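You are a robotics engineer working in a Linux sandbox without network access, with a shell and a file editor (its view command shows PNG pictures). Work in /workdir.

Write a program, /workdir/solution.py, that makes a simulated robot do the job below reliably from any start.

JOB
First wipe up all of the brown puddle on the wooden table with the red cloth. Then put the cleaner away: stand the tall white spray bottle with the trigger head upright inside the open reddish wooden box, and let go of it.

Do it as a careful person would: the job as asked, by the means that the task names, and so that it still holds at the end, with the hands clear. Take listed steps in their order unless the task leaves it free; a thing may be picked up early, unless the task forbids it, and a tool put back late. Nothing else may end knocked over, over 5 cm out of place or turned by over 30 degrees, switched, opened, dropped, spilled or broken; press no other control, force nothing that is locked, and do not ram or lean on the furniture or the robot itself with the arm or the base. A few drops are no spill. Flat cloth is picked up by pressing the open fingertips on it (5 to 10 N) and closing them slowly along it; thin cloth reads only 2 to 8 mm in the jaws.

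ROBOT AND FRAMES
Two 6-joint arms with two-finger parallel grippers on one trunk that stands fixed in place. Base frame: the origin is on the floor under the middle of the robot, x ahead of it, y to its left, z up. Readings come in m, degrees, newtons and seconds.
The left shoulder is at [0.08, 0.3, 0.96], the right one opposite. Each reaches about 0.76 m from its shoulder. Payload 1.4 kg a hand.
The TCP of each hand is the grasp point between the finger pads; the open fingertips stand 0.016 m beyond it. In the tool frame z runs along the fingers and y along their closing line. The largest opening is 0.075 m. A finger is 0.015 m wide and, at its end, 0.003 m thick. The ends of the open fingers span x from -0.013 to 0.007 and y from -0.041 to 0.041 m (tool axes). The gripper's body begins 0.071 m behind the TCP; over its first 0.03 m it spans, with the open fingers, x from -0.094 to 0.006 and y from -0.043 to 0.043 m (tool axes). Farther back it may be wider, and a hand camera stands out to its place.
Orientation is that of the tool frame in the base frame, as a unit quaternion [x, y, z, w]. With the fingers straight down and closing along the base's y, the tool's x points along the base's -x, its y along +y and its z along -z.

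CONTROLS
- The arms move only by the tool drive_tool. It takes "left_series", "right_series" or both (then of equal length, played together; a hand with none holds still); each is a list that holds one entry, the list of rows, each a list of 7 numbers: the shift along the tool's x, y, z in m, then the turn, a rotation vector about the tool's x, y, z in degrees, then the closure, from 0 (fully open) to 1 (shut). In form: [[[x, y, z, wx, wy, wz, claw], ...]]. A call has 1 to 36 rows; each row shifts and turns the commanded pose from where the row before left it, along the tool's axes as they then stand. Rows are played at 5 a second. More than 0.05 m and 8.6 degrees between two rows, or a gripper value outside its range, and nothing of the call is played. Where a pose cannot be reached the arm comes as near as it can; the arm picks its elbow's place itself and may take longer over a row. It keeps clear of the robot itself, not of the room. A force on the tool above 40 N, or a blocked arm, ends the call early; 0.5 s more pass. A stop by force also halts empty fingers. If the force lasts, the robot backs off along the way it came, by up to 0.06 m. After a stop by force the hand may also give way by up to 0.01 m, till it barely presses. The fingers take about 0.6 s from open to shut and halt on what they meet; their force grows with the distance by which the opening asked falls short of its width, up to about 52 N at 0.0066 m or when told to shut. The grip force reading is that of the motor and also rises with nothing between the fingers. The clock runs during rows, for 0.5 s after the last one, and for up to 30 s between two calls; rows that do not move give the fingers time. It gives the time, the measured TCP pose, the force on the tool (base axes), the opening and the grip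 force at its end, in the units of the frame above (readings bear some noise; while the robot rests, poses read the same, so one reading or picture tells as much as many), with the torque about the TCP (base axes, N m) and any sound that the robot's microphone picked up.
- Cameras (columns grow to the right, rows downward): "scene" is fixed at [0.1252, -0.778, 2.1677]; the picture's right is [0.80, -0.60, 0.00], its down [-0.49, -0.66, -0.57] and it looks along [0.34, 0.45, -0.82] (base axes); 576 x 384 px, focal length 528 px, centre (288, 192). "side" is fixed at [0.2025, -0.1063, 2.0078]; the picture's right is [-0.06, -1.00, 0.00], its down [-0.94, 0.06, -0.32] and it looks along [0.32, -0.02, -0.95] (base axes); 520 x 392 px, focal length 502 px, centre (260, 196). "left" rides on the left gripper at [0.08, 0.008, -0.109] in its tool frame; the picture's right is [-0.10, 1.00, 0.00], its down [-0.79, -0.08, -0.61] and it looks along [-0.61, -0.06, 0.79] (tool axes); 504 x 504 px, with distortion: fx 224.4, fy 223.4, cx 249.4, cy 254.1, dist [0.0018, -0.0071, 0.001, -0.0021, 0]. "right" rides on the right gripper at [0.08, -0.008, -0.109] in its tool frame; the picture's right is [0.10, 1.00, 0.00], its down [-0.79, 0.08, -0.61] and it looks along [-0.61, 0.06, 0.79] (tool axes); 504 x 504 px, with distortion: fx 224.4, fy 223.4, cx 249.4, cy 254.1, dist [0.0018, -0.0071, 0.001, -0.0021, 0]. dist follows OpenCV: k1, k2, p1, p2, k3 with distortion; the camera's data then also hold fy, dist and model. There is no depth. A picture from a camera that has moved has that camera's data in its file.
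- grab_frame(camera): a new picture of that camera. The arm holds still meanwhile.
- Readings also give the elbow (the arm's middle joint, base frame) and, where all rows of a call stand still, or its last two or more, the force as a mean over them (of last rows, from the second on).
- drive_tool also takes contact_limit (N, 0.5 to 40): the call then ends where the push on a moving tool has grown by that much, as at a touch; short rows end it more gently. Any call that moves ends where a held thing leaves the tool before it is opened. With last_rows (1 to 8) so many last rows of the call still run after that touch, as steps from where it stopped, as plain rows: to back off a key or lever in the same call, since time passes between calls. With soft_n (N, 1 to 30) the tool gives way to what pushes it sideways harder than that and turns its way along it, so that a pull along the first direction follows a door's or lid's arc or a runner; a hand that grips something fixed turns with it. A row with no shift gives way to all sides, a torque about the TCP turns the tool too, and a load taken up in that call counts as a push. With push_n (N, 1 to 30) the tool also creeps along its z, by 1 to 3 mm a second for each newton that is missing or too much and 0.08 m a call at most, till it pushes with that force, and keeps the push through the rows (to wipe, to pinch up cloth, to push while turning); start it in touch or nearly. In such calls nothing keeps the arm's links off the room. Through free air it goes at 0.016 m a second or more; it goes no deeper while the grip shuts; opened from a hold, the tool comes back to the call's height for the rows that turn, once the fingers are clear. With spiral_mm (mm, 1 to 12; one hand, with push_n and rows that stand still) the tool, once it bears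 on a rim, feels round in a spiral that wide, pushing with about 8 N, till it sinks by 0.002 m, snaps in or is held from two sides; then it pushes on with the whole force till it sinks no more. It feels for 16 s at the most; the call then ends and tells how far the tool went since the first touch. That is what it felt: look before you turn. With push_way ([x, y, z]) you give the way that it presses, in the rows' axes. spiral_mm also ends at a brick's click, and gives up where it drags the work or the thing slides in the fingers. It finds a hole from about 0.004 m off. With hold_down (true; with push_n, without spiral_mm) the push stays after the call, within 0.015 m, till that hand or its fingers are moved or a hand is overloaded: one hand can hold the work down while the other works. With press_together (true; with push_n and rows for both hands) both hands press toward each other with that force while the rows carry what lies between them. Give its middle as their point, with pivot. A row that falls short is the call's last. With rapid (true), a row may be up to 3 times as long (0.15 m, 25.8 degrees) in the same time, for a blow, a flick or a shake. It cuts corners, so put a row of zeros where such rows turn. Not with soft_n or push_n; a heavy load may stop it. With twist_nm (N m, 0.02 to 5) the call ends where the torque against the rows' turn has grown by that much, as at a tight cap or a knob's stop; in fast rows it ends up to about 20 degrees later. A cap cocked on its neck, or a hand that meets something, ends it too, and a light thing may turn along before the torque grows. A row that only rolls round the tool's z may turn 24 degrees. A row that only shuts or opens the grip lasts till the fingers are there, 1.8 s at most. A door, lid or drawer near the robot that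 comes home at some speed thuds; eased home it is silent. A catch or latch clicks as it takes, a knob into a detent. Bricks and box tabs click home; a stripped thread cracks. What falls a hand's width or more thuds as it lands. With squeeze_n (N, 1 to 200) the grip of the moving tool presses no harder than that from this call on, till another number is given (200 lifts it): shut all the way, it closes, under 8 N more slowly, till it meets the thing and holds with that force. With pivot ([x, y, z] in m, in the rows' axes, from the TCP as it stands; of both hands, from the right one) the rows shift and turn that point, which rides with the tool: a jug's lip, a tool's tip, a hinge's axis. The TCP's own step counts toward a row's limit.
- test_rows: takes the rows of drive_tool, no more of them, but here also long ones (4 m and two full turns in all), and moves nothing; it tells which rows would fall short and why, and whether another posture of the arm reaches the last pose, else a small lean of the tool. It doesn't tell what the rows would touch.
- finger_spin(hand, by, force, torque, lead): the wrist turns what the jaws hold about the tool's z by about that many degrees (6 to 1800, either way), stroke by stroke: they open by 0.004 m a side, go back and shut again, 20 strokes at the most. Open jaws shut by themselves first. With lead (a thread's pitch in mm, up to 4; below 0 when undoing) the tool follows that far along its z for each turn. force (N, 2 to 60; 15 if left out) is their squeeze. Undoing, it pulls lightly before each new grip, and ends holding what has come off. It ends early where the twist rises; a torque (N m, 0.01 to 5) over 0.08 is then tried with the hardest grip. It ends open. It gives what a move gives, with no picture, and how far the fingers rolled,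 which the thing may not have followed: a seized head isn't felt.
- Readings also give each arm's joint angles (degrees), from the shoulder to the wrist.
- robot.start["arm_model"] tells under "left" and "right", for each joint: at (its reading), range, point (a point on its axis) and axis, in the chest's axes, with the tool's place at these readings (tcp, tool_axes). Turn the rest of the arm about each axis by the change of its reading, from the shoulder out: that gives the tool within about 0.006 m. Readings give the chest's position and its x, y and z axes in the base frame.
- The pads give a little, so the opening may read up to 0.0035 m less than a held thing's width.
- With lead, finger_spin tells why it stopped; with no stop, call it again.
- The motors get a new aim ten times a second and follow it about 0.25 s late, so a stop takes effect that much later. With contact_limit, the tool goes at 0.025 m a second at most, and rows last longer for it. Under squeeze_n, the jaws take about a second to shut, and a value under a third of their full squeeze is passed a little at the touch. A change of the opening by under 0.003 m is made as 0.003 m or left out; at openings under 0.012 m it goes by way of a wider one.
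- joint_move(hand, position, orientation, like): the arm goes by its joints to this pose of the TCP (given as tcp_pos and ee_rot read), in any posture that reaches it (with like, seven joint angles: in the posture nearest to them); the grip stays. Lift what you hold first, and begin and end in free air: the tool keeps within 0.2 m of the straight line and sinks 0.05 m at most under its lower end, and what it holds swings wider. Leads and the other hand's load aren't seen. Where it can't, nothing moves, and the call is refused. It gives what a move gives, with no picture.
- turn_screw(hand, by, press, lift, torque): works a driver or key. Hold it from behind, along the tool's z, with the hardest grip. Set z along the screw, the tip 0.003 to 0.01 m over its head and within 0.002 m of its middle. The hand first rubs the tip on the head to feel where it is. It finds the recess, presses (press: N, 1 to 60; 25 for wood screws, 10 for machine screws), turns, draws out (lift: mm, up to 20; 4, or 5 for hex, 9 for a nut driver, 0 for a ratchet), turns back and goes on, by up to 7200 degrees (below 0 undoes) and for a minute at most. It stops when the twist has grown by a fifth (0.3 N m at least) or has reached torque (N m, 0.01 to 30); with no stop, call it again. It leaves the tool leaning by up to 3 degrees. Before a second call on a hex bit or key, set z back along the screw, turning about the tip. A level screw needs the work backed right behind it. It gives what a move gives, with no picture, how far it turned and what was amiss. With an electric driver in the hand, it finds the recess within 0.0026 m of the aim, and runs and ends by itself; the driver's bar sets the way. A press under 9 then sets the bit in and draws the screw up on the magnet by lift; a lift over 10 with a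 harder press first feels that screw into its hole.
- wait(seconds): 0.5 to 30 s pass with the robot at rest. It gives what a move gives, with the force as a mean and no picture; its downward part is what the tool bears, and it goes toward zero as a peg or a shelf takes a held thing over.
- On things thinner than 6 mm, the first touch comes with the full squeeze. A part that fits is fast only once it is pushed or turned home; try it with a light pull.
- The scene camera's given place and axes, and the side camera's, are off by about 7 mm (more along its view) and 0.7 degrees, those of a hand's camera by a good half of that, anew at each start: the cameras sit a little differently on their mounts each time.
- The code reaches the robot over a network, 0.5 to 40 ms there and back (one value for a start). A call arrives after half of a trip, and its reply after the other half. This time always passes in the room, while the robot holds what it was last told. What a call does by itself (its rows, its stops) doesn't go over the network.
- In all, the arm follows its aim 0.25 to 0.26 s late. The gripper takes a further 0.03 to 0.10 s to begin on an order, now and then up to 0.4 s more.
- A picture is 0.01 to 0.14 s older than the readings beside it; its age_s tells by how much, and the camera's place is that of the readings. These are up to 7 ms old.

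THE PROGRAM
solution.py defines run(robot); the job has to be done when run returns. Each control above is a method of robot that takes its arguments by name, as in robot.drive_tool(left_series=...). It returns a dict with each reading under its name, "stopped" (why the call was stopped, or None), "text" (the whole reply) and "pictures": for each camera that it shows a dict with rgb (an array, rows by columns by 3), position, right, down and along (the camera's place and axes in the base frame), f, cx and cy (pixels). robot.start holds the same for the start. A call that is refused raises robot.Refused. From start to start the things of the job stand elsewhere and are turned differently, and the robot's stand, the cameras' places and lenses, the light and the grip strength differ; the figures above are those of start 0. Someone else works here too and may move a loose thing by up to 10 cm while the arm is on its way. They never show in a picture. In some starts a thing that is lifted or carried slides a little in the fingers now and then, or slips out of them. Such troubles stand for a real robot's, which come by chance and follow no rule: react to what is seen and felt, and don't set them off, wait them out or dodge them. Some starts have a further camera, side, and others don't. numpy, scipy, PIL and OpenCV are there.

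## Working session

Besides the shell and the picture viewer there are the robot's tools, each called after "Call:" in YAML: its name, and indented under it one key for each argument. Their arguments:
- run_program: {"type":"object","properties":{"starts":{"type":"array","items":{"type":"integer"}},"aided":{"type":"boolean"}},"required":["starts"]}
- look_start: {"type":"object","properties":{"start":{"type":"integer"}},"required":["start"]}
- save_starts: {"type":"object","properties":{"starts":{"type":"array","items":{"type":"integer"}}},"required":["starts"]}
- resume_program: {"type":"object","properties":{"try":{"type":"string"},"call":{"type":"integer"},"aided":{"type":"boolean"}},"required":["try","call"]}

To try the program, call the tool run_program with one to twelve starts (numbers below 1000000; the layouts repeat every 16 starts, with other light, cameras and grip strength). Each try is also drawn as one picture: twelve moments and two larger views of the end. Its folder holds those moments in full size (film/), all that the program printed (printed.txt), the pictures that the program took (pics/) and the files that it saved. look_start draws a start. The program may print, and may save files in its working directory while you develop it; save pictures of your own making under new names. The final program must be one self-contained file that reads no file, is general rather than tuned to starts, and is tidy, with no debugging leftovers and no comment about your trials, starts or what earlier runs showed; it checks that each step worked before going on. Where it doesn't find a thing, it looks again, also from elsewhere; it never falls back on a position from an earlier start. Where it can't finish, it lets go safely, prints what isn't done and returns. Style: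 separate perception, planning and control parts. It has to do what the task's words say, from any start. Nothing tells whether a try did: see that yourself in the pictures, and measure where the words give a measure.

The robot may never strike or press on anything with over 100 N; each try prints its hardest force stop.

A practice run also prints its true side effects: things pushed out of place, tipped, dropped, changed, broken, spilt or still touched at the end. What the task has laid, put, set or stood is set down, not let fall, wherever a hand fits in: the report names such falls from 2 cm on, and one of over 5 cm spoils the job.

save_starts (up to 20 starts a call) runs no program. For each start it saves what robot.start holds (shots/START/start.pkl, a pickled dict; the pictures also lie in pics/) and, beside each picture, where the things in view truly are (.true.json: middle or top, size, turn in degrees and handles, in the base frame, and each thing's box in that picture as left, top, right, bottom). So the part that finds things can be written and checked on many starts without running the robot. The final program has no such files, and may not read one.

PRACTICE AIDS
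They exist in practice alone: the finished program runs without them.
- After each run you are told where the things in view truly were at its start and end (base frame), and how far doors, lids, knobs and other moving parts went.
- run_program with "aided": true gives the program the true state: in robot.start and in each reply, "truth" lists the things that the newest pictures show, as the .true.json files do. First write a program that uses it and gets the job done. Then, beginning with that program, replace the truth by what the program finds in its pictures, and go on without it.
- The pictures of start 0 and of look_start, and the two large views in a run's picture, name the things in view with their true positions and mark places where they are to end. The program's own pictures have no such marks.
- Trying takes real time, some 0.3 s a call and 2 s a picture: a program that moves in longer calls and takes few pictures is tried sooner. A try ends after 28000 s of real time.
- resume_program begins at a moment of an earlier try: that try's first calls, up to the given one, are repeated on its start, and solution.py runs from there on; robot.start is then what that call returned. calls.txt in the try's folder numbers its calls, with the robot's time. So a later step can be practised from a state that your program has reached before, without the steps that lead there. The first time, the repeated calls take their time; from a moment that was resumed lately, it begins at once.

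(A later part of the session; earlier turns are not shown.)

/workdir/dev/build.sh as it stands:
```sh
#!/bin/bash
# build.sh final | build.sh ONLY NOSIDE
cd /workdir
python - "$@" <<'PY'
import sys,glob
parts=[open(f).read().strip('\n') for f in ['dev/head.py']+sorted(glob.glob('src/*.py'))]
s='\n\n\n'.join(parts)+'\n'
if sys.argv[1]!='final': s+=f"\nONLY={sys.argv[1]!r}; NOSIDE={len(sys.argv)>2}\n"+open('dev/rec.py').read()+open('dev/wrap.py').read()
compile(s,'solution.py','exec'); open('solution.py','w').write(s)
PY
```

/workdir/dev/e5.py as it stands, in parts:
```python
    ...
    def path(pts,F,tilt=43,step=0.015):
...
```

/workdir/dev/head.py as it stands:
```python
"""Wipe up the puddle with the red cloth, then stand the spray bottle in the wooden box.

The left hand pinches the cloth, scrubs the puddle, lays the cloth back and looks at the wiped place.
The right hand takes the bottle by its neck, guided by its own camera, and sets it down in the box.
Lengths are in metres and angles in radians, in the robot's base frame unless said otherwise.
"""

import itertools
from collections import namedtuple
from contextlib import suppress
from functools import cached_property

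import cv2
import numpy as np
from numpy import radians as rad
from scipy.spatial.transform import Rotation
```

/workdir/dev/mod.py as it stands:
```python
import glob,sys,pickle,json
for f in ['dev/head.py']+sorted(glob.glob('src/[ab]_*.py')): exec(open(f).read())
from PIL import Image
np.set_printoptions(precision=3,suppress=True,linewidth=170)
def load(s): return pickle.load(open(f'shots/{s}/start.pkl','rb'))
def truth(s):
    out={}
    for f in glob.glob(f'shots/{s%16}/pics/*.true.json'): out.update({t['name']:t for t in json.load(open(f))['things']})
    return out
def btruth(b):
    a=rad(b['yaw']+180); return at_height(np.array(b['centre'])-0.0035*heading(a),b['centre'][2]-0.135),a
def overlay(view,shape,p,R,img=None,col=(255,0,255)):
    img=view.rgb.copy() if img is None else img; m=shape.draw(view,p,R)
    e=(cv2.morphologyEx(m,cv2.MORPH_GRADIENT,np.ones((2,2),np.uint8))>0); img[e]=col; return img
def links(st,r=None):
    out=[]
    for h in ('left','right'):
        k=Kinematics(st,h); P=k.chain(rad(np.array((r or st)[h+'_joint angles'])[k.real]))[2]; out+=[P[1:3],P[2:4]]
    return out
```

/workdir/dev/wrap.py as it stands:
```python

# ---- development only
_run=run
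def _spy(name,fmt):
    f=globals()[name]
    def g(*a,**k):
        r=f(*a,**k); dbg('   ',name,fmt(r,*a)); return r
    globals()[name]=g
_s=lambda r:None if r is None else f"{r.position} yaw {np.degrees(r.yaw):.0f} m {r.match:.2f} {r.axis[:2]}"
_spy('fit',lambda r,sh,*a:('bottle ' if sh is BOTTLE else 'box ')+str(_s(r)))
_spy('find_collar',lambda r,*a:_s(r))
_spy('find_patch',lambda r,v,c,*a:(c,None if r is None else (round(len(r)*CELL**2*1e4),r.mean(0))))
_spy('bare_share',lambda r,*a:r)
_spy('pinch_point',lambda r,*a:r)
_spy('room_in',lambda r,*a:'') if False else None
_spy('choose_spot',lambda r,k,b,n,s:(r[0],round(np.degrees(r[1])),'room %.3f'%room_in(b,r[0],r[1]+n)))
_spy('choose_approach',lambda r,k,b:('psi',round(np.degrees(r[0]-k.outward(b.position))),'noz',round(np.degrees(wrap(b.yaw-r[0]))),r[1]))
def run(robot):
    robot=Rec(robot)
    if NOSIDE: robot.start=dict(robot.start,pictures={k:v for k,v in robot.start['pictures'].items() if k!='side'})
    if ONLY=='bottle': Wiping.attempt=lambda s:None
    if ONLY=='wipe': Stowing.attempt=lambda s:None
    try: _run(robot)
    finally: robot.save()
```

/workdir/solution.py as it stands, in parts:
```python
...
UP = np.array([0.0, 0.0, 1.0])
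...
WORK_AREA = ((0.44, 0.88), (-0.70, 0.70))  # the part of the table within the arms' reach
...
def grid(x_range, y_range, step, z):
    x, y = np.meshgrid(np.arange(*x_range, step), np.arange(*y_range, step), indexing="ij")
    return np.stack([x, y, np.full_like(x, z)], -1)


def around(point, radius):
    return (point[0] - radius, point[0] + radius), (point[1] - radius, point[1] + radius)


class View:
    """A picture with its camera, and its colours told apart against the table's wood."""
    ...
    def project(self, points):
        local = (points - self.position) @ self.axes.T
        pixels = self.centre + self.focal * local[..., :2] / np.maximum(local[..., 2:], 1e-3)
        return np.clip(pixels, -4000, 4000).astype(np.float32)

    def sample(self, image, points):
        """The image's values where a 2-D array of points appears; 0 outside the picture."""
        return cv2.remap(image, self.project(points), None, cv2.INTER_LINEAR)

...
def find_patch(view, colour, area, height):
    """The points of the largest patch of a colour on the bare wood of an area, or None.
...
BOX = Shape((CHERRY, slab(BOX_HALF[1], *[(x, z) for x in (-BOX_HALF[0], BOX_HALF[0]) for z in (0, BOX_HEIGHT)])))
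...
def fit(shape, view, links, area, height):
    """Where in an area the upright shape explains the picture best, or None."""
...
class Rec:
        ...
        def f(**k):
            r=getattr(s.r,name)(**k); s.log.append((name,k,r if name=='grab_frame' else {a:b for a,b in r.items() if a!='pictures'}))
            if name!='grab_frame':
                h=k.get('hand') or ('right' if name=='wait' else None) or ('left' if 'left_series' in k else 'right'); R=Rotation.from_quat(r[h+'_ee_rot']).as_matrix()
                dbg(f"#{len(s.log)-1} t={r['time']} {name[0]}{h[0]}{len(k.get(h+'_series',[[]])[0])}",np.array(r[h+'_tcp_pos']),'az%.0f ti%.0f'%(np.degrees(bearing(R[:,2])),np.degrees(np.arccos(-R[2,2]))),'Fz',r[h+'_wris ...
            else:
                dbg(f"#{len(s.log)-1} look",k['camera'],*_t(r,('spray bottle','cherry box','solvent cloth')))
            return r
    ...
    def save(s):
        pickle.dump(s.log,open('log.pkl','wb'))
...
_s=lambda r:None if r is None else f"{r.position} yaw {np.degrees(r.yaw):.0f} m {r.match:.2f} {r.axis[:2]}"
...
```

```bash
cd /workdir; for s in 73 74; do echo "== $s"; awk '/choose_approach/{f=1} f' runs/038_start$s/dbg.txt | cut -c1-190 | head -42; done
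```

```text
== 73
    choose_approach ('psi', 36, 'noz', 4, 0.075)
#35 t=113.6 dr4 [ 0.311 -0.301  1.02 ] az0 ti20 Fz -0.1 w 0.075 0 |spra [0.527, -0.159, 1.015] y-124.0 t0 
#36 t=116.5 dr12 [ 0.414 -0.301  1.1  ] az52 ti90 Fz 2.0 w 0.075 0 |spra [0.527, -0.159, 1.015] y-124.0 t0 
#37 look right |solv [0.64, 0.085, 0.888] yNone tNone |spra [0.527, -0.159, 1.015] y-124.0 t0 |cher [0.669, -0.413, 0.915] y-4.0 t0
    find_collar [ 0.501 -0.175  1.1  ] yaw 58 m 0.85 [-0.094 -0.05 ]
#38 t=118.5 dr5 [ 0.443 -0.251  1.075] az53 ti90 Fz 1.3 w 0.075 0 |spra [0.527, -0.159, 1.015] y-124.0 t0 
#39 look right |solv [0.64, 0.085, 0.888] yNone tNone |spra [0.527, -0.159, 1.015] y-124.0 t0 |cher [0.669, -0.413, 0.915] y-4.0 t0
    find_collar [ 0.5   -0.173  1.101] yaw 60 m 0.87 [-0.08  -0.033]
#40 t=120.8 dr7 [ 0.47  -0.21   1.074] az53 ti90 Fz 0.1 w 0.075 0 |spra [0.527, -0.159, 1.015] y-124.0 t0 
#41 look right |solv [0.64, 0.085, 0.888] yNone tNone |spra [0.527, -0.159, 1.015] y-124.0 t0 |cher [0.669, -0.413, 0.915] y-4.0 t0
    find_collar [ 0.502 -0.172  1.104] yaw 59 m 0.89 [-0.08  -0.034]
#42 t=123.0 dr7 [ 0.502 -0.168  1.077] az53 ti90 Fz -2.1 w 0.075 0 |spra [0.527, -0.159, 1.015] y-124.0 t0 
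#43 t=125.7 dr7 [ 0.504 -0.169  1.076] az52 ti90 Fz 1.2 w 0.0308 55 |spra [0.526, -0.158, 1.015] y-124.0 t1 
#44 look side |solv [0.64, 0.085, 0.888] yNone tNone |spra [0.526, -0.158, 1.015] y-124.0 t1 |cher [0.669, -0.413, 0.915] y-4.0 t0
    fit box [ 0.662 -0.409  0.88 ] yaw -3 m 0.96 [0. 0.]
    fit bottle [ 0.516 -0.161  0.88 ] yaw 59 m 0.64 [0. 0.]
    choose_spot (array([ 0.648, -0.42 ,  0.898]), 28, 'room 0.042')
#45 t=127.3 jr0 [ 0.504 -0.169  1.077] az52 ti90 Fz -2.9 w 0.0308 55 |spra [0.526, -0.158, 1.015] y-124.0 t1 
#46 t=128.0 jr0 [ 0.504 -0.169  1.077] az52 ti90 Fz -2.3 w 0.0308 54 |spra [0.526, -0.158, 1.015] y-124.0 t1 
#47 t=128.8 jr0 [ 0.504 -0.169  1.078] az52 ti90 Fz -2.2 w 0.0308 55 |spra [0.526, -0.158, 1.015] y-124.0 t1 
#48 t=129.5 jr0 [ 0.505 -0.169  1.078] az52 ti90 Fz -3.9 w 0.0308 55 |spra [0.526, -0.158, 1.015] y-124.0 t1 
#49 t=130.2 jr0 [ 0.505 -0.169  1.079] az52 ti90 Fz -4.0 w 0.0308 54 |spra [0.526, -0.158, 1.015] y-124.0 t1 
#50 t=131.0 jr0 [ 0.505 -0.169  1.079] az52 ti90 Fz -4.8 w 0.0308 55 |spra [0.526, -0.158, 1.015] y-124.0 t1 
#51 t=131.7 jr0 [ 0.505 -0.17   1.079] az52 ti90 Fz -9.2 w 0.0308 55 |spra [0.526, -0.158, 1.015] y-124.0 t1 
#52 t=132.4 jr0 [ 0.505 -0.169  1.08 ] az53 ti91 Fz -8.5 w 0.0308 55 |spra [0.526, -0.157, 1.015] y-124.0 t1 
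#53 t=133.2 jr0 [ 0.506 -0.169  1.082] az53 ti90 Fz -12.7 w 0.0308 54 |spra [0.526, -0.157, 1.016] y-124.0 t1 
#54 t=133.9 jr0 [ 0.508 -0.169  1.091] az53 ti90 Fz -12.4 w 0.0308 54 |spra [0.528, -0.157, 1.024] y-124.0 t1 
#55 t=134.7 jr0 [ 0.508 -0.168  1.103] az53 ti90 Fz -12.6 w 0.0308 55 |spra [0.528, -0.157, 1.037] y-124.0 t1 
#56 t=136.0 jr0 [ 0.506 -0.168  1.147] az53 ti94 Fz -5.6 w 0.0238 55 |spra [0.523, -0.175, 1.018] y-128.0 t6 
#57 t=138.0 wr0 [ 0.506 -0.168  1.147] az53 ti94 Fz -6.0 w 0.0238 55 |spra [0.523, -0.175, 1.018] y-128.0 t6 
#58 t=140.7 dr11 [ 0.499 -0.162  1.141] az55 ti97 Fz 8.8 w 0.0238 55 |spra [0.52, -0.17, 1.018] y-127.0 t7 
#59 t=142.1 dr4 [ 0.509 -0.167  1.143] az53 ti91 Fz -3.5 w 0.0238 55 |spra [0.513, -0.18, 1.017] y-129.0 t4 
#60 t=143.2 dr9 [ 0.509 -0.166  1.143] az52 ti91 Fz -0.4 w 0.0238 55 |spra [0.513, -0.18, 1.017] y-129.0 t4 
#61 t=147.0 dr16 [ 0.434 -0.262  1.138] az52 ti92 Fz 1.9 w 0.075 0 |spra [0.513, -0.19, 1.015] y-129.0 t0 
#62 t=150.0 dr12 [ 0.315 -0.3    1.008] az0 ti24 Fz -3.0 w 0.075 0 |spra [0.513, -0.19, 1.015] y-129.0 t0 
#63 look side |solv [0.64, 0.085, 0.888] yNone tNone |spra [0.513, -0.19, 1.015] y-129.0 t0 |cher [0.669, -0.413, 0.915] y-4.0 t0
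    fit bottle [ 0.504 -0.192  0.88 ] yaw 54 m 0.84 [0. 0.]
    fit box [ 0.662 -0.409  0.88 ] yaw -3 m 0.96 [0. 0.]
    choose_approach ('psi', 32, 'noz', 8, 0.075)
#64 t=151.9 dr4 [ 0.315 -0.3    1.008] az0 ti24 Fz -3.0 w 0.075 0 |spra [0.513, -0.19, 1.015] y-129.0 t0 
#65 t=154.9 dr12 [ 0.384 -0.317  1.094] az45 ti93 Fz 1.6 w 0.075 0 |spra [0.513, -0.19, 1.015] y-129.0 t0 
#66 look right |solv [0.64, 0.085, 0.888] yNone tNone |spra [0.513, -0.19, 1.015] y-129.0 t0 |cher [0.669, -0.413, 0.915] y-4.0 t0
== 74
    choose_approach ('psi', -34, 'noz', 0, 0.075)
#35 t=113.3 dr4 [ 0.311 -0.301  1.02 ] az0 ti20 Fz 0.3 w 0.075 0 |spra [0.535, -0.099, 1.015] y169.0 t0 
#36 t=116.2 dr12 [ 0.354 -0.072  1.097] az-10 ti90 Fz 1.0 w 0.075 0 |spra [0.535, -0.099, 1.015] y169.0 t0 
#37 look right |solv [0.645, 0.073, 0.889] yNone tNone |spra [0.535, -0.099, 1.015] y169.0 t0 |cher [0.749, -0.402, 0.915] y68.0 t0
    find_collar [ 0.525 -0.089  1.093] yaw -9 m 0.85 [-0.075  0.033]
#38 t=118.2 dr6 [ 0.429 -0.071  1.065] az-11 ti90 Fz 0.3 w 0.075 0 |spra [0.535, -0.099, 1.015] y169.0 t0 
#39 look right |solv [0.645, 0.073, 0.889] yNone tNone |spra [0.535, -0.099, 1.015] y169.0 t0 |cher [0.749, -0.402, 0.915] y68.0 t0
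    find_collar [ 0.526 -0.093  1.092] yaw -8 m 0.93 [-0.042  0.036]
#40 t=120.5 dr7 [ 0.479 -0.086  1.065] az-11 ti90 Fz -1.5 w 0.075 0 |spra [0.535, -0.099, 1.015] y169.0 t0 
#41 look right |solv [0.645, 0.073, 0.889] yNone tNone |spra [0.535, -0.099, 1.015] y169.0 t0 |cher [0.749, -0.402, 0.915] y68.0 t0
    find_collar [ 0.529 -0.097  1.092] yaw -11 m 0.92 [-0.001  0.035]
#42 t=123.1 dr7 [ 0.532 -0.098  1.065] az-10 ti90 Fz -0.6 w 0.075 0 |spra [0.535, -0.099, 1.015] y169.0 t0 
#43 t=125.1 dr7 [ 0.532 -0.098  1.064] az-11 ti90 Fz -0.7 w 0.0313 51 |spra [0.536, -0.098, 1.015] y169.0 t1 
#44 look side |solv [0.645, 0.073, 0.889] yNone tNone |spra [0.536, -0.098, 1.015] y169.0 t1 |cher [0.749, -0.402, 0.915] y68.0 t0
    fit box [ 0.741 -0.399  0.88 ] yaw -113 m 0.94 [0. 0.]
    fit bottle [ 0.526 -0.1    0.88 ] yaw -12 m 0.73 [0. 0.]
    choose_spot (array([ 0.745, -0.394,  0.886]), -38, 'room 0.056')
#45 t=126.6 jr0 [ 0.532 -0.099  1.064] az-11 ti90 Fz -2.2 w 0.0313 52 |spra [0.536, -0.098, 1.015] y169.0 t1 
#46 t=127.3 jr0 [ 0.532 -0.098  1.065] az-11 ti90 Fz -2.8 w 0.0313 52 |spra [0.536, -0.098, 1.015] y169.0 t1 
#47 t=128.1 jr0 [ 0.532 -0.099  1.065] az-11 ti90 Fz -4.0 w 0.0313 51 |spra [0.536, -0.098, 1.015] y169.0 t1 
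#48 t=128.8 jr0 [ 0.532 -0.098  1.065] az-10 ti90 Fz -3.8 w 0.0313 51 |spra [0.536, -0.098, 1.015] y169.0 t1 
#49 t=129.5 jr0 [ 0.532 -0.098  1.066] az-11 ti90 Fz -5.6 w 0.0313 52 |spra [0.536, -0.098, 1.015] y169.0 t1 
#50 t=130.2 jr0 [ 0.532 -0.098  1.066] az-10 ti90 Fz -7.7 w 0.0313 52 |spra [0.536, -0.098, 1.015] y169.0 t1 
#51 t=131.0 jr0 [ 0.532 -0.099  1.067] az-10 ti90 Fz -6.7 w 0.0313 52 |spra [0.536, -0.098, 1.015] y169.0 t1 
#52 t=131.7 jr0 [ 0.533 -0.099  1.068] az-11 ti90 Fz -9.8 w 0.0313 52 |spra [0.537, -0.098, 1.016] y169.0 t1 
#53 t=132.5 jr0 [ 0.535 -0.097  1.085] az-11 ti91 Fz -9.0 w 0.0327 0 |spra [0.536, -0.097, 1.02] y171.0 t2 
#54 t=134.5 wr0 [ 0.535 -0.097  1.085] az-11 ti91 Fz -8.5 w 0.0322 52 |spra [0.536, -0.098, 1.02] y172.0 t2 
#55 t=136.4 dr7 [ 0.534 -0.097  1.078] az-11 ti91 Fz 1.0 w 0.032 52 |spra [0.535, -0.099, 1.016] y172.0 t2 
#56 t=137.7 dr4 [ 0.534 -0.096  1.077] az-10 ti91 Fz -0.9 w 0.032 53 |spra [0.536, -0.099, 1.016] y172.0 t2 
#57 t=140.5 dr9 [ 0.533 -0.099  1.069] az-11 ti89 Fz 0.0 w 0.075 0 |spra [0.532, -0.102, 1.015] y172.0 t0 
#58 t=144.2 dr16 [ 0.418 -0.076  1.065] az-10 ti90 Fz 0.8 w 0.075 0 |spra [0.532, -0.102, 1.015] y172.0 t0 
#59 t=147.2 dr12 [ 0.308 -0.297  1.02 ] az-0 ti20 Fz -4.4 w 0.075 0 |spra [0.532, -0.102, 1.015] y172.0 t0 
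#60 look side |solv [0.645, 0.073, 0.889] yNone tNone |spra [0.532, -0.102, 1.015] y172.0 t0 |cher [0.749, -0.402, 0.915] y68.0 t0
    fit bottle [ 0.521 -0.105  0.88 ] yaw -9 m 0.95 [0. 0.]
    fit box [ 0.741 -0.399  0.88 ] yaw -113 m 0.94 [0. 0.]
    choose_approach ('psi', -32, 'noz', 0, 0.075)
#61 t=149.1 dr4 [ 0.308 -0.297  1.02 ] az-0 ti20 Fz -1.8 w 0.075 0 |spra [0.532, -0.102, 1.015] y172.0 t0 
#62 t=152.0 dr12 [ 0.348 -0.08   1.101] az-9 ti90 Fz 1.6 w 0.075 0 |spra [0.532, -0.102, 1.015] y172.0 t0 
#63 look right |solv [0.645, 0.073, 0.889] yNone tNone |spra [0.532, -0.102, 1.015] y172.0 t0 |cher [0.749, -0.402, 0.915] y68.0 t0
    find_collar [ 0.523 -0.092  1.094] yaw -7 m 0.85 [-0.08   0.034]
#64 t=154.1 dr6 [ 0.425 -0.079  1.065] az-9 ti90 Fz -0.2 w 0.075 0 |spra [0.532, -0.102, 1.015] y172.0 t0 
#65 look right |solv [0.645, 0.073, 0.889] yNone tNone |spra [0.532, -0.102, 1.015] y172.0 t0 |cher [0.749, -0.402, 0.915] y68.0 t0
```

```bash
cd /workdir; cat dev/dry.py; python dev/dry.py 038; grep -h "choose_approach\|find_collar" runs/038_start*/dbg.txt | awk '/choose/{print} /collar/{printf "%s ", $0 ~ /None/ ? "None" : gensub(/.* m ([0-9.]+).*/,"\\1",1)}' | tr '\n' ' ' | fold -w 200
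```

```text
# before / after of the puddle from the hand camera, rectified
import sys; sys.path.insert(0,'dev')
from mod import *
rows=[]
for d in sorted(sum((glob.glob(f'runs/{a}_start*') for a in sys.argv[1:]),[])):
    log=pickle.load(open(d+'/log.pkl','rb'))
    P=[r['pictures']['left'] for n,k,r in log if n=='grab_frame' and k['camera']=='left']
    a,b=View(P[0]),View(P[-1])
    p=find_patch(a,'puddle',WORK_AREA,0.88); m=p.mean(0)
    G=grid(*around(m,0.13),0.0012,0.88)[::-1,::-1][:216,:216].copy()
    im=np.vstack([v.sample(v.rgb,G) for v in (a,b)]); cv2.putText(im,d.split('start')[1],(3,14),0,0.5,(0,255,255),1); rows.append(im)
while len(rows)%6: rows.append(0*rows[0])
Image.fromarray(np.vstack([np.hstack(rows[i:i+6]) for i in range(0,len(rows),6)])).save('v/z.png')
    choose_approach ('psi', 21, 'noz', -75, 0.05) 0.88 0.91 0.89     choose_approach ('psi', 26, 'noz', -78, 0.05) 0.85 0.89 0.87     choose_approach ('psi', -16, 'noz', 0, 0.075) 0.80 0.92 0.89     c
hoose_approach ('psi', 10, 'noz', -180, 0.075) 0.85 0.88 0.90     choose_approach ('psi', 23, 'noz', -73, 0.05) 0.83 0.90 0.87     choose_approach ('psi', 36, 'noz', 4, 0.075) 0.85 0.87 0.89     choos
e_approach ('psi', 32, 'noz', 8, 0.075) 0.88 0.89 0.85     choose_approach ('psi', -34, 'noz', 0, 0.075) 0.85 0.93 0.92     choose_approach ('psi', -32, 'noz', 0, 0.075) 0.85 0.91 0.92     choose_appr
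oach ('psi', -17, 'noz', 0, 0.075) 0.84 0.93 0.90     choose_approach ('psi', 26, 'noz', -78, 0.05) 0.82 0.86 0.85     choose_approach ('psi', 37, 'noz', 0, 0.075) 0.86 0.88 0.86     choose_approach (
'psi', -36, 'noz', 0, 0.075) 0.82 0.92 0.91     choose_approach ('psi', -17, 'noz', 0, 0.075) 0.76 0.93 0.89 
```

View /workdir/v/z.png

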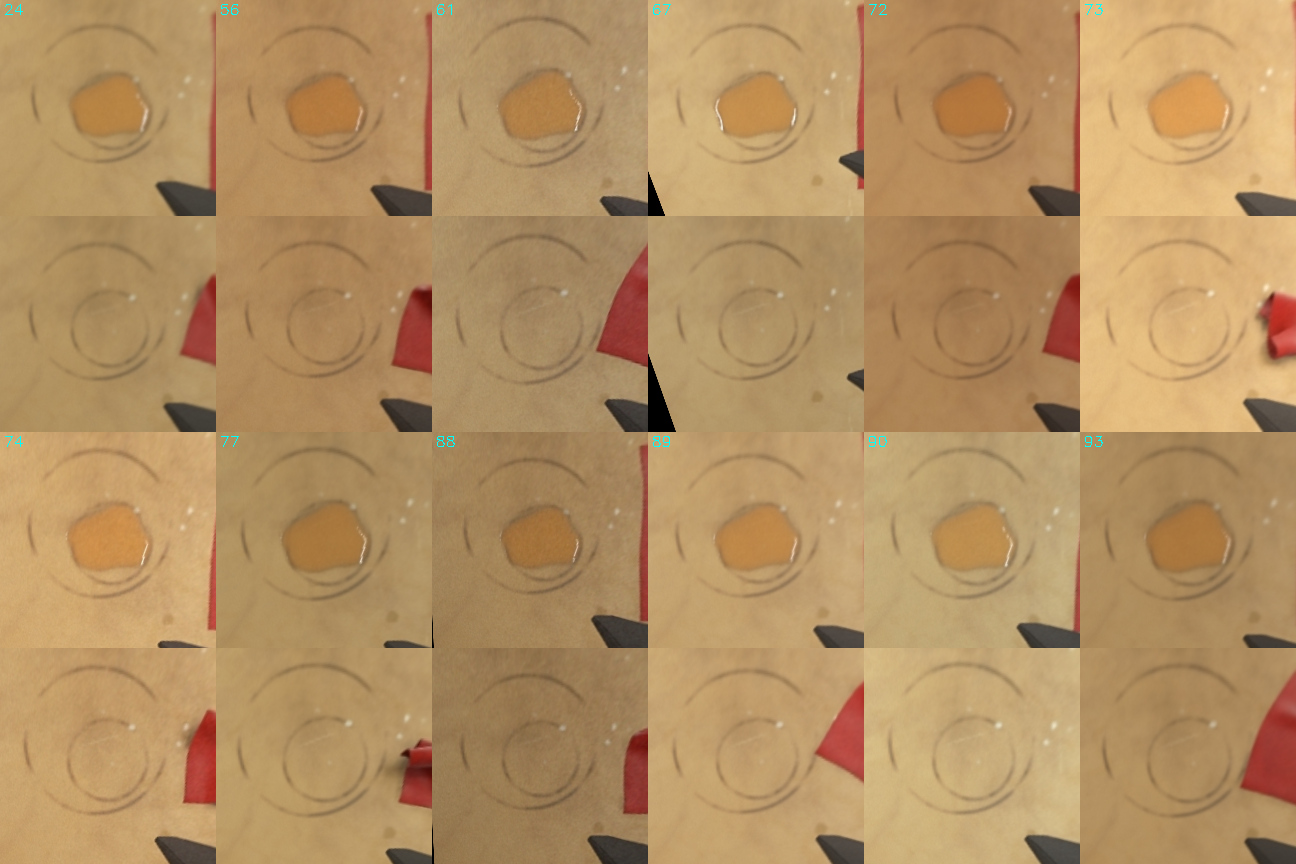

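```bash
cd /workdir; dev/build.sh final; awk 'length>120{print FILENAME": "FNR}' solution.py; wc -l solution.py; grep -n "truth\|open(\|pickle\|dbg" solution.py; python - <<'E'
import ast,re
s=open('solution.py').read(); t=ast.parse(s)
names=set()
for n in ast.walk(t):
    if isinstance(n,(ast.FunctionDef,ast.ClassDef)): names.add(n.name)
    if isinstance(n,ast.Name) and isinstance(n.ctx,ast.Store) and n.id.isupper(): names.add(n.id)
    if isinstance(n,ast.alias): names.add(n.asname or n.name)
print('used once:',[n for n in names if len(re.findall(r'\b'+n+r'\b',s))<2])
E
grep -h " dl" runs/038_start*/dbg.txt | awk '{for(i=1;i<=NF;i++) if($i=="w" && $(i+1)<0.012) print $(i+1), $(i+2)}' | sort -k2n | awk '{a[NR]=$0} END{print NR, a[1],"|",a[int(NR/2)],"|",a[NR]}'; cp solution.py dev/solution_v1.py
```

```text
1038 solution.py
used once: ['run', 'onto']
180 0.0025 9 | 0.0023 22 | 0.002 58
```

Call:
run_program:
  starts: [100,101,102,103,104,105,106,107,108,109,110,111]

```text
start 100: the program ran to its end; ended at 170 s after 90 calls; force stops 0; side effects: none; picture: runs/039_start100/film.png
truly, at the start (base frame, m): solvent cloth middle [0.683, 0.008, 0.881], its own corners [[0.573, 0.079, 0.881], [0.574, -0.06, 0.881], [0.79, -0.058, 0.881], [0.789, 0.08, 0.881]], 100% lying open; spray bottle middle [0.645, -0.165, 1.015], turned 74.0 degrees; cherry box middle [0.681, -0.532, 0.915], turned -54.0 degrees; spray bottle trigger middle [0.635, -0.201, 1.105], turned to -0.0 degrees (shut 0.0, open 20.0)
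truly, at the end (base frame, m): solvent cloth middle [0.636, 0.05, 0.889], its own corners [[0.565, 0.023, 0.881], [0.596, 0.029, 0.881], [0.72, 0.131, 0.889], [0.593, 0.132, 0.881]], 48% lying open; spray bottle middle [0.683, -0.532, 1.025], turned 53.0 degrees; cherry box middle [0.681, -0.532, 0.915], turned -54.0 degrees; spray bottle trigger middle [0.661, -0.561, 1.115], turned to -0.0 degrees (shut 0.0, open 20.0)
truly, parts that move: spray bottle trigger turns from 0 (shut) to 20 (open) degrees: -0 at the start, -0 to -0 on the way, -0 at the end; inflator pressure dial turns from 0 (shut) to 180 (open) degrees: 0 at the start, 0 to 0 on the way, 0 at the end
The job is done.

start 101: the program ran to its end; ended at 165 s after 87 calls; force stops 0; side effects: none; picture: runs/039_start101/film.png
truly, at the start (base frame, m): solvent cloth middle [0.683, 0.058, 0.881], its own corners [[0.573, 0.129, 0.881], [0.574, -0.01, 0.881], [0.79, -0.008, 0.881], [0.789, 0.13, 0.881]], 100% lying open; spray bottle middle [0.558, -0.113, 1.015], turned -43.0 degrees; cherry box middle [0.717, -0.392, 0.915], turned -103.0 degrees; spray bottle trigger middle [0.532, -0.088, 1.105], turned to -0.0 degrees (shut 0.0, open 20.0)
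truly, at the end (base frame, m): solvent cloth middle [0.645, 0.081, 0.89], its own corners [[0.596, 0.075, 0.882], [0.606, 0.083, 0.881], [0.729, 0.139, 0.892], [0.596, 0.14, 0.883]], 41% lying open; spray bottle middle [0.722, -0.384, 1.025], turned -60.0 degrees; cherry box middle [0.717, -0.392, 0.915], turned -103.0 degrees; spray bottle trigger middle [0.704, -0.352, 1.115], turned to -0.0 degrees (shut 0.0, open 20.0)
truly, parts that move: spray bottle trigger turns from 0 (shut) to 20 (open) degrees: -0 at the start, -0 to -0 on the way, -0 at the end; inflator pressure dial turns from 0 (shut) to 180 (open) degrees: 0 at the start, 0 to 0 on the way, 0 at the end; inflator switch turns from 0 (shut) to 50 (open) degrees: -0 at the start, -0 to -0 on the way, -0 at the end
The job is done.

start 102: the program ran to its end; ended at 160 s after 84 calls; force stops 0; side effects: none; picture: runs/039_start102/film.png
truly, at the start (base frame, m): solvent cloth middle [0.683, 0.058, 0.881], its own corners [[0.573, 0.129, 0.881], [0.574, -0.01, 0.881], [0.79, -0.008, 0.881], [0.789, 0.13, 0.881]], 100% lying open; spray bottle middle [0.698, -0.168, 1.015], turned 21.0 degrees; cherry box middle [0.622, -0.399, 0.915], turned -27.0 degrees; spray bottle trigger middle [0.663, -0.181, 1.105], turned to -0.0 degrees (shut 0.0, open 20.0)
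truly, at the end (base frame, m): solvent cloth middle [0.652, 0.085, 0.887], its own corners [[0.6, 0.07, 0.881], [0.631, 0.114, 0.882], [0.603, 0.083, 0.881], [0.729, 0.064, 0.899]], 29% lying open; spray bottle middle [0.612, -0.4, 1.025], turned 33.0 degrees; cherry box middle [0.622, -0.399, 0.915], turned -27.0 degrees; spray bottle trigger middle [0.581, -0.42, 1.115], turned to -0.0 degrees (shut 0.0, open 20.0)
truly, parts that move: spray bottle trigger turns from 0 (shut) to 20 (open) degrees: -0 at the start, -0 to -0 on the way, -0 at the end; inflator pressure dial turns from 0 (shut) to 180 (open) degrees: 0 at the start, 0 to 0 on the way, 0 at the end; inflator switch turns from 0 (shut) to 50 (open) degrees: -0 at the start, -0 to -0 on the way, -0 at the end
The job is done.

start 103: the program ran to its end; ended at 204 s after 112 calls; force stops 0; side effects: none; picture: runs/039_start103/film.png
truly, at the start (base frame, m): solvent cloth middle [0.683, 0.058, 0.881], its own corners [[0.573, 0.129, 0.881], [0.574, -0.01, 0.881], [0.79, -0.008, 0.881], [0.789, 0.13, 0.881]], 100% lying open; spray bottle middle [0.626, -0.153, 1.015], turned 7.0 degrees; cherry box middle [0.728, -0.373, 0.915], turned 106.0 degrees; spray bottle trigger middle [0.589, -0.158, 1.105], turned to -0.0 degrees (shut 0.0, open 20.0)
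truly, at the end (base frame, m): solvent cloth middle [0.662, 0.103, 0.889], its own corners [[0.595, 0.078, 0.882], [0.62, 0.136, 0.882], [0.737, 0.114, 0.881], [0.668, 0.179, 0.881]], 40% lying open; spray bottle middle [0.732, -0.374, 1.025], turned -12.0 degrees; cherry box middle [0.728, -0.373, 0.915], turned 106.0 degrees; spray bottle trigger middle [0.696, -0.366, 1.115], turned to -0.0 degrees (shut 0.0, open 20.0)
truly, parts that move: spray bottle trigger turns from 0 (shut) to 20 (open) degrees: -0 at the start, -0 to -0 on the way, -0 at the end; inflator pressure dial turns from 0 (shut) to 180 (open) degrees: 0 at the start, 0 to 0 on the way, 0 at the end; inflator switch turns from 0 (shut) to 50 (open) degrees: -0 at the start, -0 to -0 on the way, -0 at the end
Setback in standing the bottle in the box: the bottle's neck isn't firmly in the fingers.
The job is done.

start 104: the program ran to its end; ended at 168 s after 89 calls; force stops 0; side effects: none; picture: runs/039_start104/film.png
truly, at the start (base frame, m): solvent cloth middle [0.683, 0.058, 0.881], its own corners [[0.573, 0.129, 0.881], [0.574, -0.01, 0.881], [0.79, -0.008, 0.881], [0.789, 0.13, 0.881]], 100% lying open; spray bottle middle [0.757, -0.224, 1.015], turned 136.0 degrees; cherry box middle [0.747, -0.459, 0.915], turned 127.0 degrees; spray bottle trigger middle [0.783, -0.249, 1.105], turned to -0.0 degrees (shut 0.0, open 20.0)
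truly, at the end (base frame, m): solvent cloth middle [0.647, 0.071, 0.889], its own corners [[0.58, 0.047, 0.881], [0.618, 0.038, 0.881], [0.716, 0.096, 0.881], [0.623, 0.162, 0.881]], 46% lying open; spray bottle middle [0.734, -0.452, 1.025], turned 53.0 degrees; cherry box middle [0.747, -0.459, 0.915], turned 127.0 degrees
truly, parts that move: spray bottle trigger turns from 0 (shut) to 20 (open) degrees: -0 at the start, -0 to -0 on the way, -0 at the end; inflator pressure dial turns from 0 (shut) to 180 (open) degrees: 0 at the start, 0 to 0 on the way, 0 at the end
The job is done.

start 105: the program ran to its end; ended at 167 s after 86 calls; force stops 0; side effects: none; picture: runs/039_start105/film.png
truly, at the start (base frame, m): solvent cloth middle [0.683, 0.058, 0.881], its own corners [[0.573, 0.129, 0.881], [0.574, -0.01, 0.881], [0.79, -0.008, 0.881], [0.789, 0.13, 0.881]], 100% lying open; spray bottle middle [0.527, -0.159, 1.015], turned -124.0 degrees; cherry box middle [0.669, -0.413, 0.915], turned -4.0 degrees; spray bottle trigger middle [0.548, -0.129, 1.105], turned to -0.0 degrees (shut 0.0, open 20.0)
truly, at the end (base frame, m): solvent cloth middle [0.639, 0.077, 0.886], its own corners [[0.587, 0.074, 0.891], [0.618, 0.051, 0.881], [0.663, 0.149, 0.881], [0.632, 0.182, 0.882]], 49% lying open; spray bottle middle [0.678, -0.413, 1.025], turned -149.0 degrees; cherry box middle [0.669, -0.413, 0.915], turned -4.0 degrees; spray bottle trigger middle [0.71, -0.394, 1.115], turned to -0.0 degrees (shut 0.0, open 20.0)
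truly, parts that move: spray bottle trigger turns from 0 (shut) to 20 (open) degrees: -0 at the start, -0 to -0 on the way, -0 at the end; inflator pressure dial turns from 0 (shut) to 180 (open) degrees: 0 at the start, 0 to 0 on the way, 0 at the end; inflator switch turns from 0 (shut) to 50 (open) degrees: -0 at the start, -0 to -0 on the way, -0 at the end
The job is done.

start 106: the program ran to its end; ended at 170 s after 90 calls; force stops 0; side effects: none; picture: runs/039_start106/film.png
truly, at the start (base frame, m): solvent cloth middle [0.683, 0.058, 0.881], its own corners [[0.573, 0.129, 0.881], [0.574, -0.01, 0.881], [0.79, -0.008, 0.881], [0.789, 0.13, 0.881]], 100% lying open; spray bottle middle [0.535, -0.099, 1.015], turned 169.0 degrees; cherry box middle [0.749, -0.402, 0.915], turned 68.0 degrees; spray bottle trigger middle [0.571, -0.107, 1.105], turned to -0.0 degrees (shut 0.0, open 20.0)
truly, at the end (base frame, m): solvent cloth middle [0.651, 0.062, 0.888], its own corners [[0.601, 0.092, 0.884], [0.637, 0.109, 0.882], [0.603, 0.065, 0.881], [0.72, 0.023, 0.881]], 28% lying open; spray bottle middle [0.754, -0.397, 1.025], turned 138.0 degrees; cherry box middle [0.749, -0.402, 0.915], turned 68.0 degrees
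truly, parts that move: spray bottle trigger turns from 0 (shut) to 20 (open) degrees: -0 at the start, -0 to -0 on the way, -0 at the end; inflator pressure dial turns from 0 (shut) to 180 (open) degrees: 0 at the start, 0 to 0 on the way, 0 at the end; inflator switch turns from 0 (shut) to 50 (open) degrees: -0 at the start, -0 to -0 on the way, -0 at the end
The job is done.

start 107: the program ran to its end; ended at 169 s after 87 calls; force stops 0; side effects: none; picture: runs/039_start107/film.png
truly, at the start (base frame, m): solvent cloth middle [0.683, 0.058, 0.881], its own corners [[0.573, 0.129, 0.881], [0.574, -0.01, 0.881], [0.79, -0.008, 0.881], [0.789, 0.13, 0.881]], 100% lying open; spray bottle middle [0.636, -0.116, 1.015], turned -51.0 degrees; cherry box middle [0.609, -0.44, 0.915], turned 29.0 degrees; spray bottle trigger middle [0.613, -0.088, 1.105], turned to -0.0 degrees (shut 0.0, open 20.0)
truly, at the end (base frame, m): solvent cloth middle [0.652, 0.083, 0.888], its own corners [[0.591, 0.056, 0.881], [0.64, 0.067, 0.881], [0.74, 0.146, 0.881], [0.604, 0.155, 0.881]], 50% lying open; spray bottle middle [0.595, -0.432, 1.025], turned -72.0 degrees; cherry box middle [0.609, -0.44, 0.915], turned 29.0 degrees; spray bottle trigger middle [0.584, -0.397, 1.115], turned to -0.0 degrees (shut 0.0, open 20.0)
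truly, parts that move: spray bottle trigger turns from 0 (shut) to 20 (open) degrees: -0 at the start, -0 to -0 on the way, -0 at the end; inflator pressure dial turns from 0 (shut) to 180 (open) degrees: 0 at the start, 0 to 0 on the way, 0 at the end; inflator switch turns from 0 (shut) to 50 (open) degrees: -0 at the start, -0 to -0 on the way, -0 at the end
The job is done.

start 108: the program ran to its end; ended at 169 s after 92 calls; force stops 0; side effects: none; picture: runs/039_start108/film.png
truly, at the start (base frame, m): solvent cloth middle [0.683, 0.058, 0.881], its own corners [[0.573, 0.129, 0.881], [0.574, -0.01, 0.881], [0.79, -0.008, 0.881], [0.789, 0.13, 0.881]], 100% lying open; spray bottle middle [0.648, -0.187, 1.015], turned 48.0 degrees; cherry box middle [0.689, -0.443, 0.915], turned 28.0 degrees; spray bottle trigger middle [0.624, -0.214, 1.105], turned to -0.0 degrees (shut 0.0, open 20.0)
truly, at the end (base frame, m): solvent cloth middle [0.628, 0.064, 0.889], its own corners [[0.588, 0.037, 0.884], [0.623, 0.056, 0.892], [0.65, 0.155, 0.881], [0.597, 0.121, 0.881]], 34% lying open; spray bottle middle [0.698, -0.458, 1.025], turned -48.0 degrees; cherry box middle [0.689, -0.443, 0.915], turned 28.0 degrees; spray bottle trigger middle [0.673, -0.431, 1.115], turned to -0.0 degrees (shut 0.0, open 20.0)
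truly, parts that move: spray bottle trigger turns from 0 (shut) to 20 (open) degrees: -0 at the start, -0 to -0 on the way, -0 at the end; inflator pressure dial turns from 0 (shut) to 180 (open) degrees: 0 at the start, 0 to 0 on the way, 0 at the end
The job is done.

start 109: the program ran to its end; ended at 173 s after 85 calls; force stops 0; side effects: none; picture: runs/039_start109/film.png
truly, at the start (base frame, m): solvent cloth middle [0.683, 0.058, 0.881], its own corners [[0.573, 0.129, 0.881], [0.574, -0.01, 0.881], [0.79, -0.008, 0.881], [0.789, 0.13, 0.881]], 100% lying open; spray bottle middle [0.721, -0.207, 1.015], turned 172.0 degrees; cherry box middle [0.738, -0.47, 0.915], turned 4.0 degrees; spray bottle trigger middle [0.758, -0.212, 1.105], turned to -0.0 degrees (shut 0.0, open 20.0)
truly, at the end (base frame, m): solvent cloth middle [0.647, 0.085, 0.885], its own corners [[0.597, 0.083, 0.881], [0.623, 0.036, 0.881], [0.681, 0.165, 0.888], [0.684, 0.13, 0.881]], 44% lying open; spray bottle middle [0.731, -0.467, 1.025], turned 144.0 degrees; cherry box middle [0.738, -0.47, 0.915], turned 4.0 degrees
truly, parts that move: spray bottle trigger turns from 0 (shut) to 20 (open) degrees: -0 at the start, -0 to -0 on the way, -0 at the end; inflator pressure dial turns from 0 (shut) to 180 (open) degrees: 0 at the start, 0 to 0 on the way, 0 at the end
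The job is done.

start 110: the program ran to its end; ended at 167 s after 88 calls; force stops 0; side effects: none; picture: runs/039_start110/film.png
truly, at the start (base frame, m): solvent cloth middle [0.683, 0.058, 0.881], its own corners [[0.573, 0.129, 0.881], [0.574, -0.01, 0.881], [0.79, -0.008, 0.881], [0.789, 0.13, 0.881]], 100% lying open; spray bottle middle [0.574, -0.104, 1.015], turned -17.0 degrees; cherry box middle [0.557, -0.463, 0.915], turned 4.0 degrees; spray bottle trigger middle [0.539, -0.093, 1.105], turned to -0.0 degrees (shut 0.0, open 20.0)
truly, at the end (base frame, m): solvent cloth middle [0.653, 0.084, 0.887], its own corners [[0.594, 0.056, 0.894], [0.591, 0.098, 0.884], [0.741, 0.125, 0.881], [0.639, 0.16, 0.881]], 42% lying open; spray bottle middle [0.552, -0.477, 1.025], turned -64.0 degrees; cherry box middle [0.557, -0.463, 0.915], turned 4.0 degrees; spray bottle trigger middle [0.535, -0.444, 1.115], turned to -0.0 degrees (shut 0.0, open 20.0)
truly, parts that move: spray bottle trigger turns from 0 (shut) to 20 (open) degrees: -0 at the start, -0 to -0 on the way, -0 at the end; inflator pressure dial turns from 0 (shut) to 180 (open) degrees: 0 at the start, 0 to 0 on the way, 0 at the end
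The job is done.

start 111: the program ran to its end; ended at 164 s after 85 calls; force stops 0; side effects: none; picture: runs/039_start111/film.png
truly, at the start (base frame, m): solvent cloth middle [0.683, 0.058, 0.881], its own corners [[0.573, 0.129, 0.881], [0.574, -0.01, 0.881], [0.79, -0.008, 0.881], [0.789, 0.13, 0.881]], 100% lying open; spray bottle middle [0.623, -0.262, 1.015], turned 76.0 degrees; cherry box middle [0.679, -0.51, 0.915], turned -101.0 degrees; spray bottle trigger middle [0.615, -0.298, 1.105], turned to -0.0 degrees (shut 0.0, open 20.0)
truly, at the end (base frame, m): solvent cloth middle [0.646, 0.085, 0.889], its own corners [[0.586, 0.073, 0.881], [0.618, 0.098, 0.881], [0.695, 0.159, 0.881], [0.61, 0.148, 0.882]], 37% lying open; spray bottle middle [0.681, -0.5, 1.025], turned 17.0 degrees; cherry box middle [0.679, -0.51, 0.915], turned -101.0 degrees; spray bottle trigger middle [0.646, -0.511, 1.115], turned to -0.0 degrees (shut 0.0, open 20.0)
truly, parts that move: spray bottle trigger turns from 0 (shut) to 20 (open) degrees: -0 at the start, -0 to -0 on the way, -0 at the end; inflator pressure dial turns from 0 (shut) to 180 (open) degrees: 0 at the start, 0 to 0 on the way, 0 at the end; inflator switch turns from 0 (shut) to 50 (open) degrees: -0 at the start, -0 to -0 on the way, -0 at the end
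The job is done.
```

```bash
cd /workdir; for d in runs/038_start* runs/033_start4*; do echo -n "$d: "; grep -h " dl" $d/dbg.txt | awk '{for(i=1;i<=NF;i++) if($i=="w" && $(i+1)<0.012) printf "%s/%s ", $(i+1)*1000, $(i+2)}'; echo; done; ls runs/039_start100 runs/039_start100/pics | head -60; cat runs/039_start100/pics/*left.json | head -c 900
```

```text
runs/038_start24: 2.5/10 2.5/10 2.5/9 2.5/10 2.5/10 2.5/9 2.5/10 2.5/10 2.5/9 2.5/10 2.5/10 2.5/9 2.5/10 2.5/9 2.5/10 
runs/038_start56: 2.3/52 2.3/52 2.3/53 2.3/52 2.3/52 2.3/52 2.3/52 2.3/52 2.3/52 2.3/52 2.3/52 2.3/52 2.3/52 2.3/53 2.3/52 
runs/038_start61: 2.2/11 2.2/12 2.2/12 2.2/12 2.2/12 2.2/12 2.2/12 2.2/12 2.2/11 2.2/12 2.2/12 2.2/11 2.2/12 2.2/13 2.2/12 
runs/038_start67: 2.1/26 2.1/25 2.1/25 2.1/25 2.1/25 2.1/25 2.1/25 2.1/26 2.1/25 2.1/25 2.1/25 2.1/26 2.1/25 2.1/25 2.1/25 
runs/038_start72: 2.2/52 2.2/52 2.2/52 2.2/52 2.2/52 2.2/52 2.2/52 2.2/52 2.2/52 2.2/52 2.2/52 2.2/52 2.2/52 2.2/52 2.2/52 
runs/038_start73: 1.8/55 1.8/55 1.8/55 1.8/55 1.8/55 1.8/55 1.8/56 1.8/55 1.8/55 1.8/55 1.8/55 1.8/55 1.8/55 1.8/54 1.8/55 
runs/038_start74: 2.3/21 2.3/21 2.3/21 2.3/21 2.3/21 2.3/21 2.3/21 2.3/21 2.3/21 2.3/21 2.3/21 2.3/22 2.3/21 2.3/22 2.3/21 
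runs/038_start77: 2.2/10 2.2/10 2.2/10 2.2/10 2.2/11 2.2/11 2.2/10 2.2/10 2.2/10 2.2/10 2.2/10 2.2/10 2.2/10 2.2/10 2.2/11 
runs/038_start88: 2/52 2/52 2/52 2/52 2/51 2/52 2/52 2/52 2/52 2/53 2/52 2/52 2/52 2/52 2/52 
runs/038_start89: 2.2/13 2.2/12 2.2/12 2.2/13 2.2/12 2.2/12 2.2/12 2.2/12 2.2/12 2.2/12 2.2/12 2.2/12 2.2/13 2.2/12 2.2/12 
runs/038_start90: 3.1/10 3.1/10 3.1/10 3.1/10 3.1/10 3.1/10 3.1/10 3.1/10 3.1/10 3.1/10 3.1/10 3.1/10 3.1/10 3.1/10 3.1/10 
runs/038_start93: 2/58 2/58 2/58 2/58 2/58 2/58 2/58 2/58 2/58 2/58 2/58 2/58 2/58 2/58 2/58 
runs/033_start44: 2.3/52 2.3/52 2.3/52 2.3/52 2.3/52 2.3/52 2.3/52 2.3/52 2.3/52 2.3/52 2.3/52 2.3/52 2.3/52 2.3/52 2.3/52 
runs/033_start45: 2/51 2/52 2/52 2/51 2/51 2/51 2/52 2/51 2/52 2/52 2/52 2/51 2/51 2/51 2/52 
runs/033_start46: 6.3/6 6.1/7 6.1/6 6.1/6 6.1/6 6.1/6 6.1/6 6.1/6 6.1/6 6.3/6 6.3/6 6.1/6 6.1/6 6.3/6 6.3/6 
runs/033_start47: 2.3/52 2.3/52 2.3/52 2.3/52 2.3/52 2.3/52 2.3/52 2.3/52 2.3/52 2.3/52 2.3/52 2.3/52 2.3/52 2.3/52 2.3/52 
runs/033_start48: 2.8/52 2.8/52 2.8/52 2.8/52 2.8/52 2.8/53 2.8/52 2.8/52 2.8/52 2.8/52 2.8/52 2.8/52 2.8/52 2.8/52 2.8/52 
runs/033_start49: 2.9/14 2.9/14 2.9/14 2.9/14 2.9/14 2.9/14 2.9/14 2.9/14 2.9/13 2.9/14 2.9/13 2.9/13 2.9/14 2.9/14 2.9/14 
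runs/039_start100:
calls.txt
film
film.png
pics
printed.txt
solution.py

runs/039_start100/pics:
000_left.json
000_left.png
000_right.json
000_right.png
000_scene.json
000_scene.png
000_side.json
000_side.png
006_side.json
006_side.png
008_left.json
008_left.png
011_side.json
011_side.png
013_left.json
013_left.png
044_left.json
044_left.png
047_side.json
047_side.png
051_right.json
051_right.png
053_right.json
053_right.png
056_right.json
056_right.png
059_side.json
059_side.png
100_side.json
100_side.png
104_side.json
104_side.png
109_side.json
109_side.png
{"position": [0.3155, 0.3084, 0.9944], "right": [0.1052, 0.9945, -0.0044], "down": [0.786, -0.0804, 0.613], "along": [0.6093, -0.0679, -0.7901], "f": 224.4, "cx": 249.4, "cy": 254.1, "fy": 223.4, "dist": [0.0018, -0.0071, 0.001, -0.0021, 0], "model": "radial", "age_s": 0.038}{"position": [0.4876, 0.3115, 1.1209], "right": [0.7363, -0.1311, 0.6639], "down": [-0.5349, -0.7137, 0.4523], "along": [0.4145, -0.6881, -0.5956], "f": 224.4, "cx": 249.4, "cy": 254.1, "fy": 223.4, "dist": [0.0018, -0.0071, 0.001, -0.0021, 0], "model": "radial", "age_s": 0.035}{"position": [0.4349, 0.1324, 1.0688], "right": [0.4922, 0.8685, 0.059], "down": [0.2224, -0.1909, 0.956], "along": [0.8416, -0.4574, -0.2872], "f": 224.4, "cx": 249.4, "cy": 254.1, "fy": 223.4, "dist": [0.0018, -0.0071, 0.001, -0.0021, 0], "model": "radial", "age_s": 0.025}{"position": [0.4894, 0.3149, 1.1188], "right": [0.7421, -0.117, 0.66]
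```

```bash
cd /workdir; cat > dev/dry2.py <<'E'
# before / after of the puddle from the hand camera, and the last fixed-camera picture, from a run's pics
import sys,glob,json; sys.path.insert(0,'/workdir')
from solution import *
from PIL import Image
def load(f): return View(dict(json.load(open(f[:-4]+'.json')),rgb=np.array(Image.open(f).convert('RGB'))))
rows=[]
for d in sorted(sum((glob.glob(f'runs/{a}_start*') for a in sys.argv[1:]),[])):
    P=sorted(glob.glob(d+'/pics/*_left.png'))[1:]
    a,b=load(P[0]),load(P[-1])
    p=find_patch(a,'puddle',WORK_AREA,0.88); m=p.mean(0)
    G=grid(*around(m,0.13),0.0012,0.88)[::-1,::-1][:216,:216].copy()
    F=sorted(glob.glob(d+'/pics/*_s[ic]*.png'))[-1]; v=load(F)
    box=fit(BOX,v,[],WORK_AREA,0.88); c=v.project(box.position+0.1*UP).astype(int)
    pad=np.pad(v.rgb,((100,100),(100,100),(0,0))); crop=cv2.resize(pad[c[1]+20:c[1]+180,c[0]+20:c[0]+180],(216,216),interpolation=cv2.INTER_CUBIC)
    im=np.vstack([w.sample(w.rgb,G) for w in (a,b)]+[crop]); cv2.putText(im,d.split('start')[1],(3,14),0,0.5,(0,255,255),1); rows.append(im)
while len(rows)%6: rows.append(0*rows[0])
Image.fromarray(np.vstack([np.hstack(rows[i:i+6]) for i in range(0,len(rows),6)])).save('v/z.png')
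E
python dev/dry2.py 039
```

```text
(no output)
```

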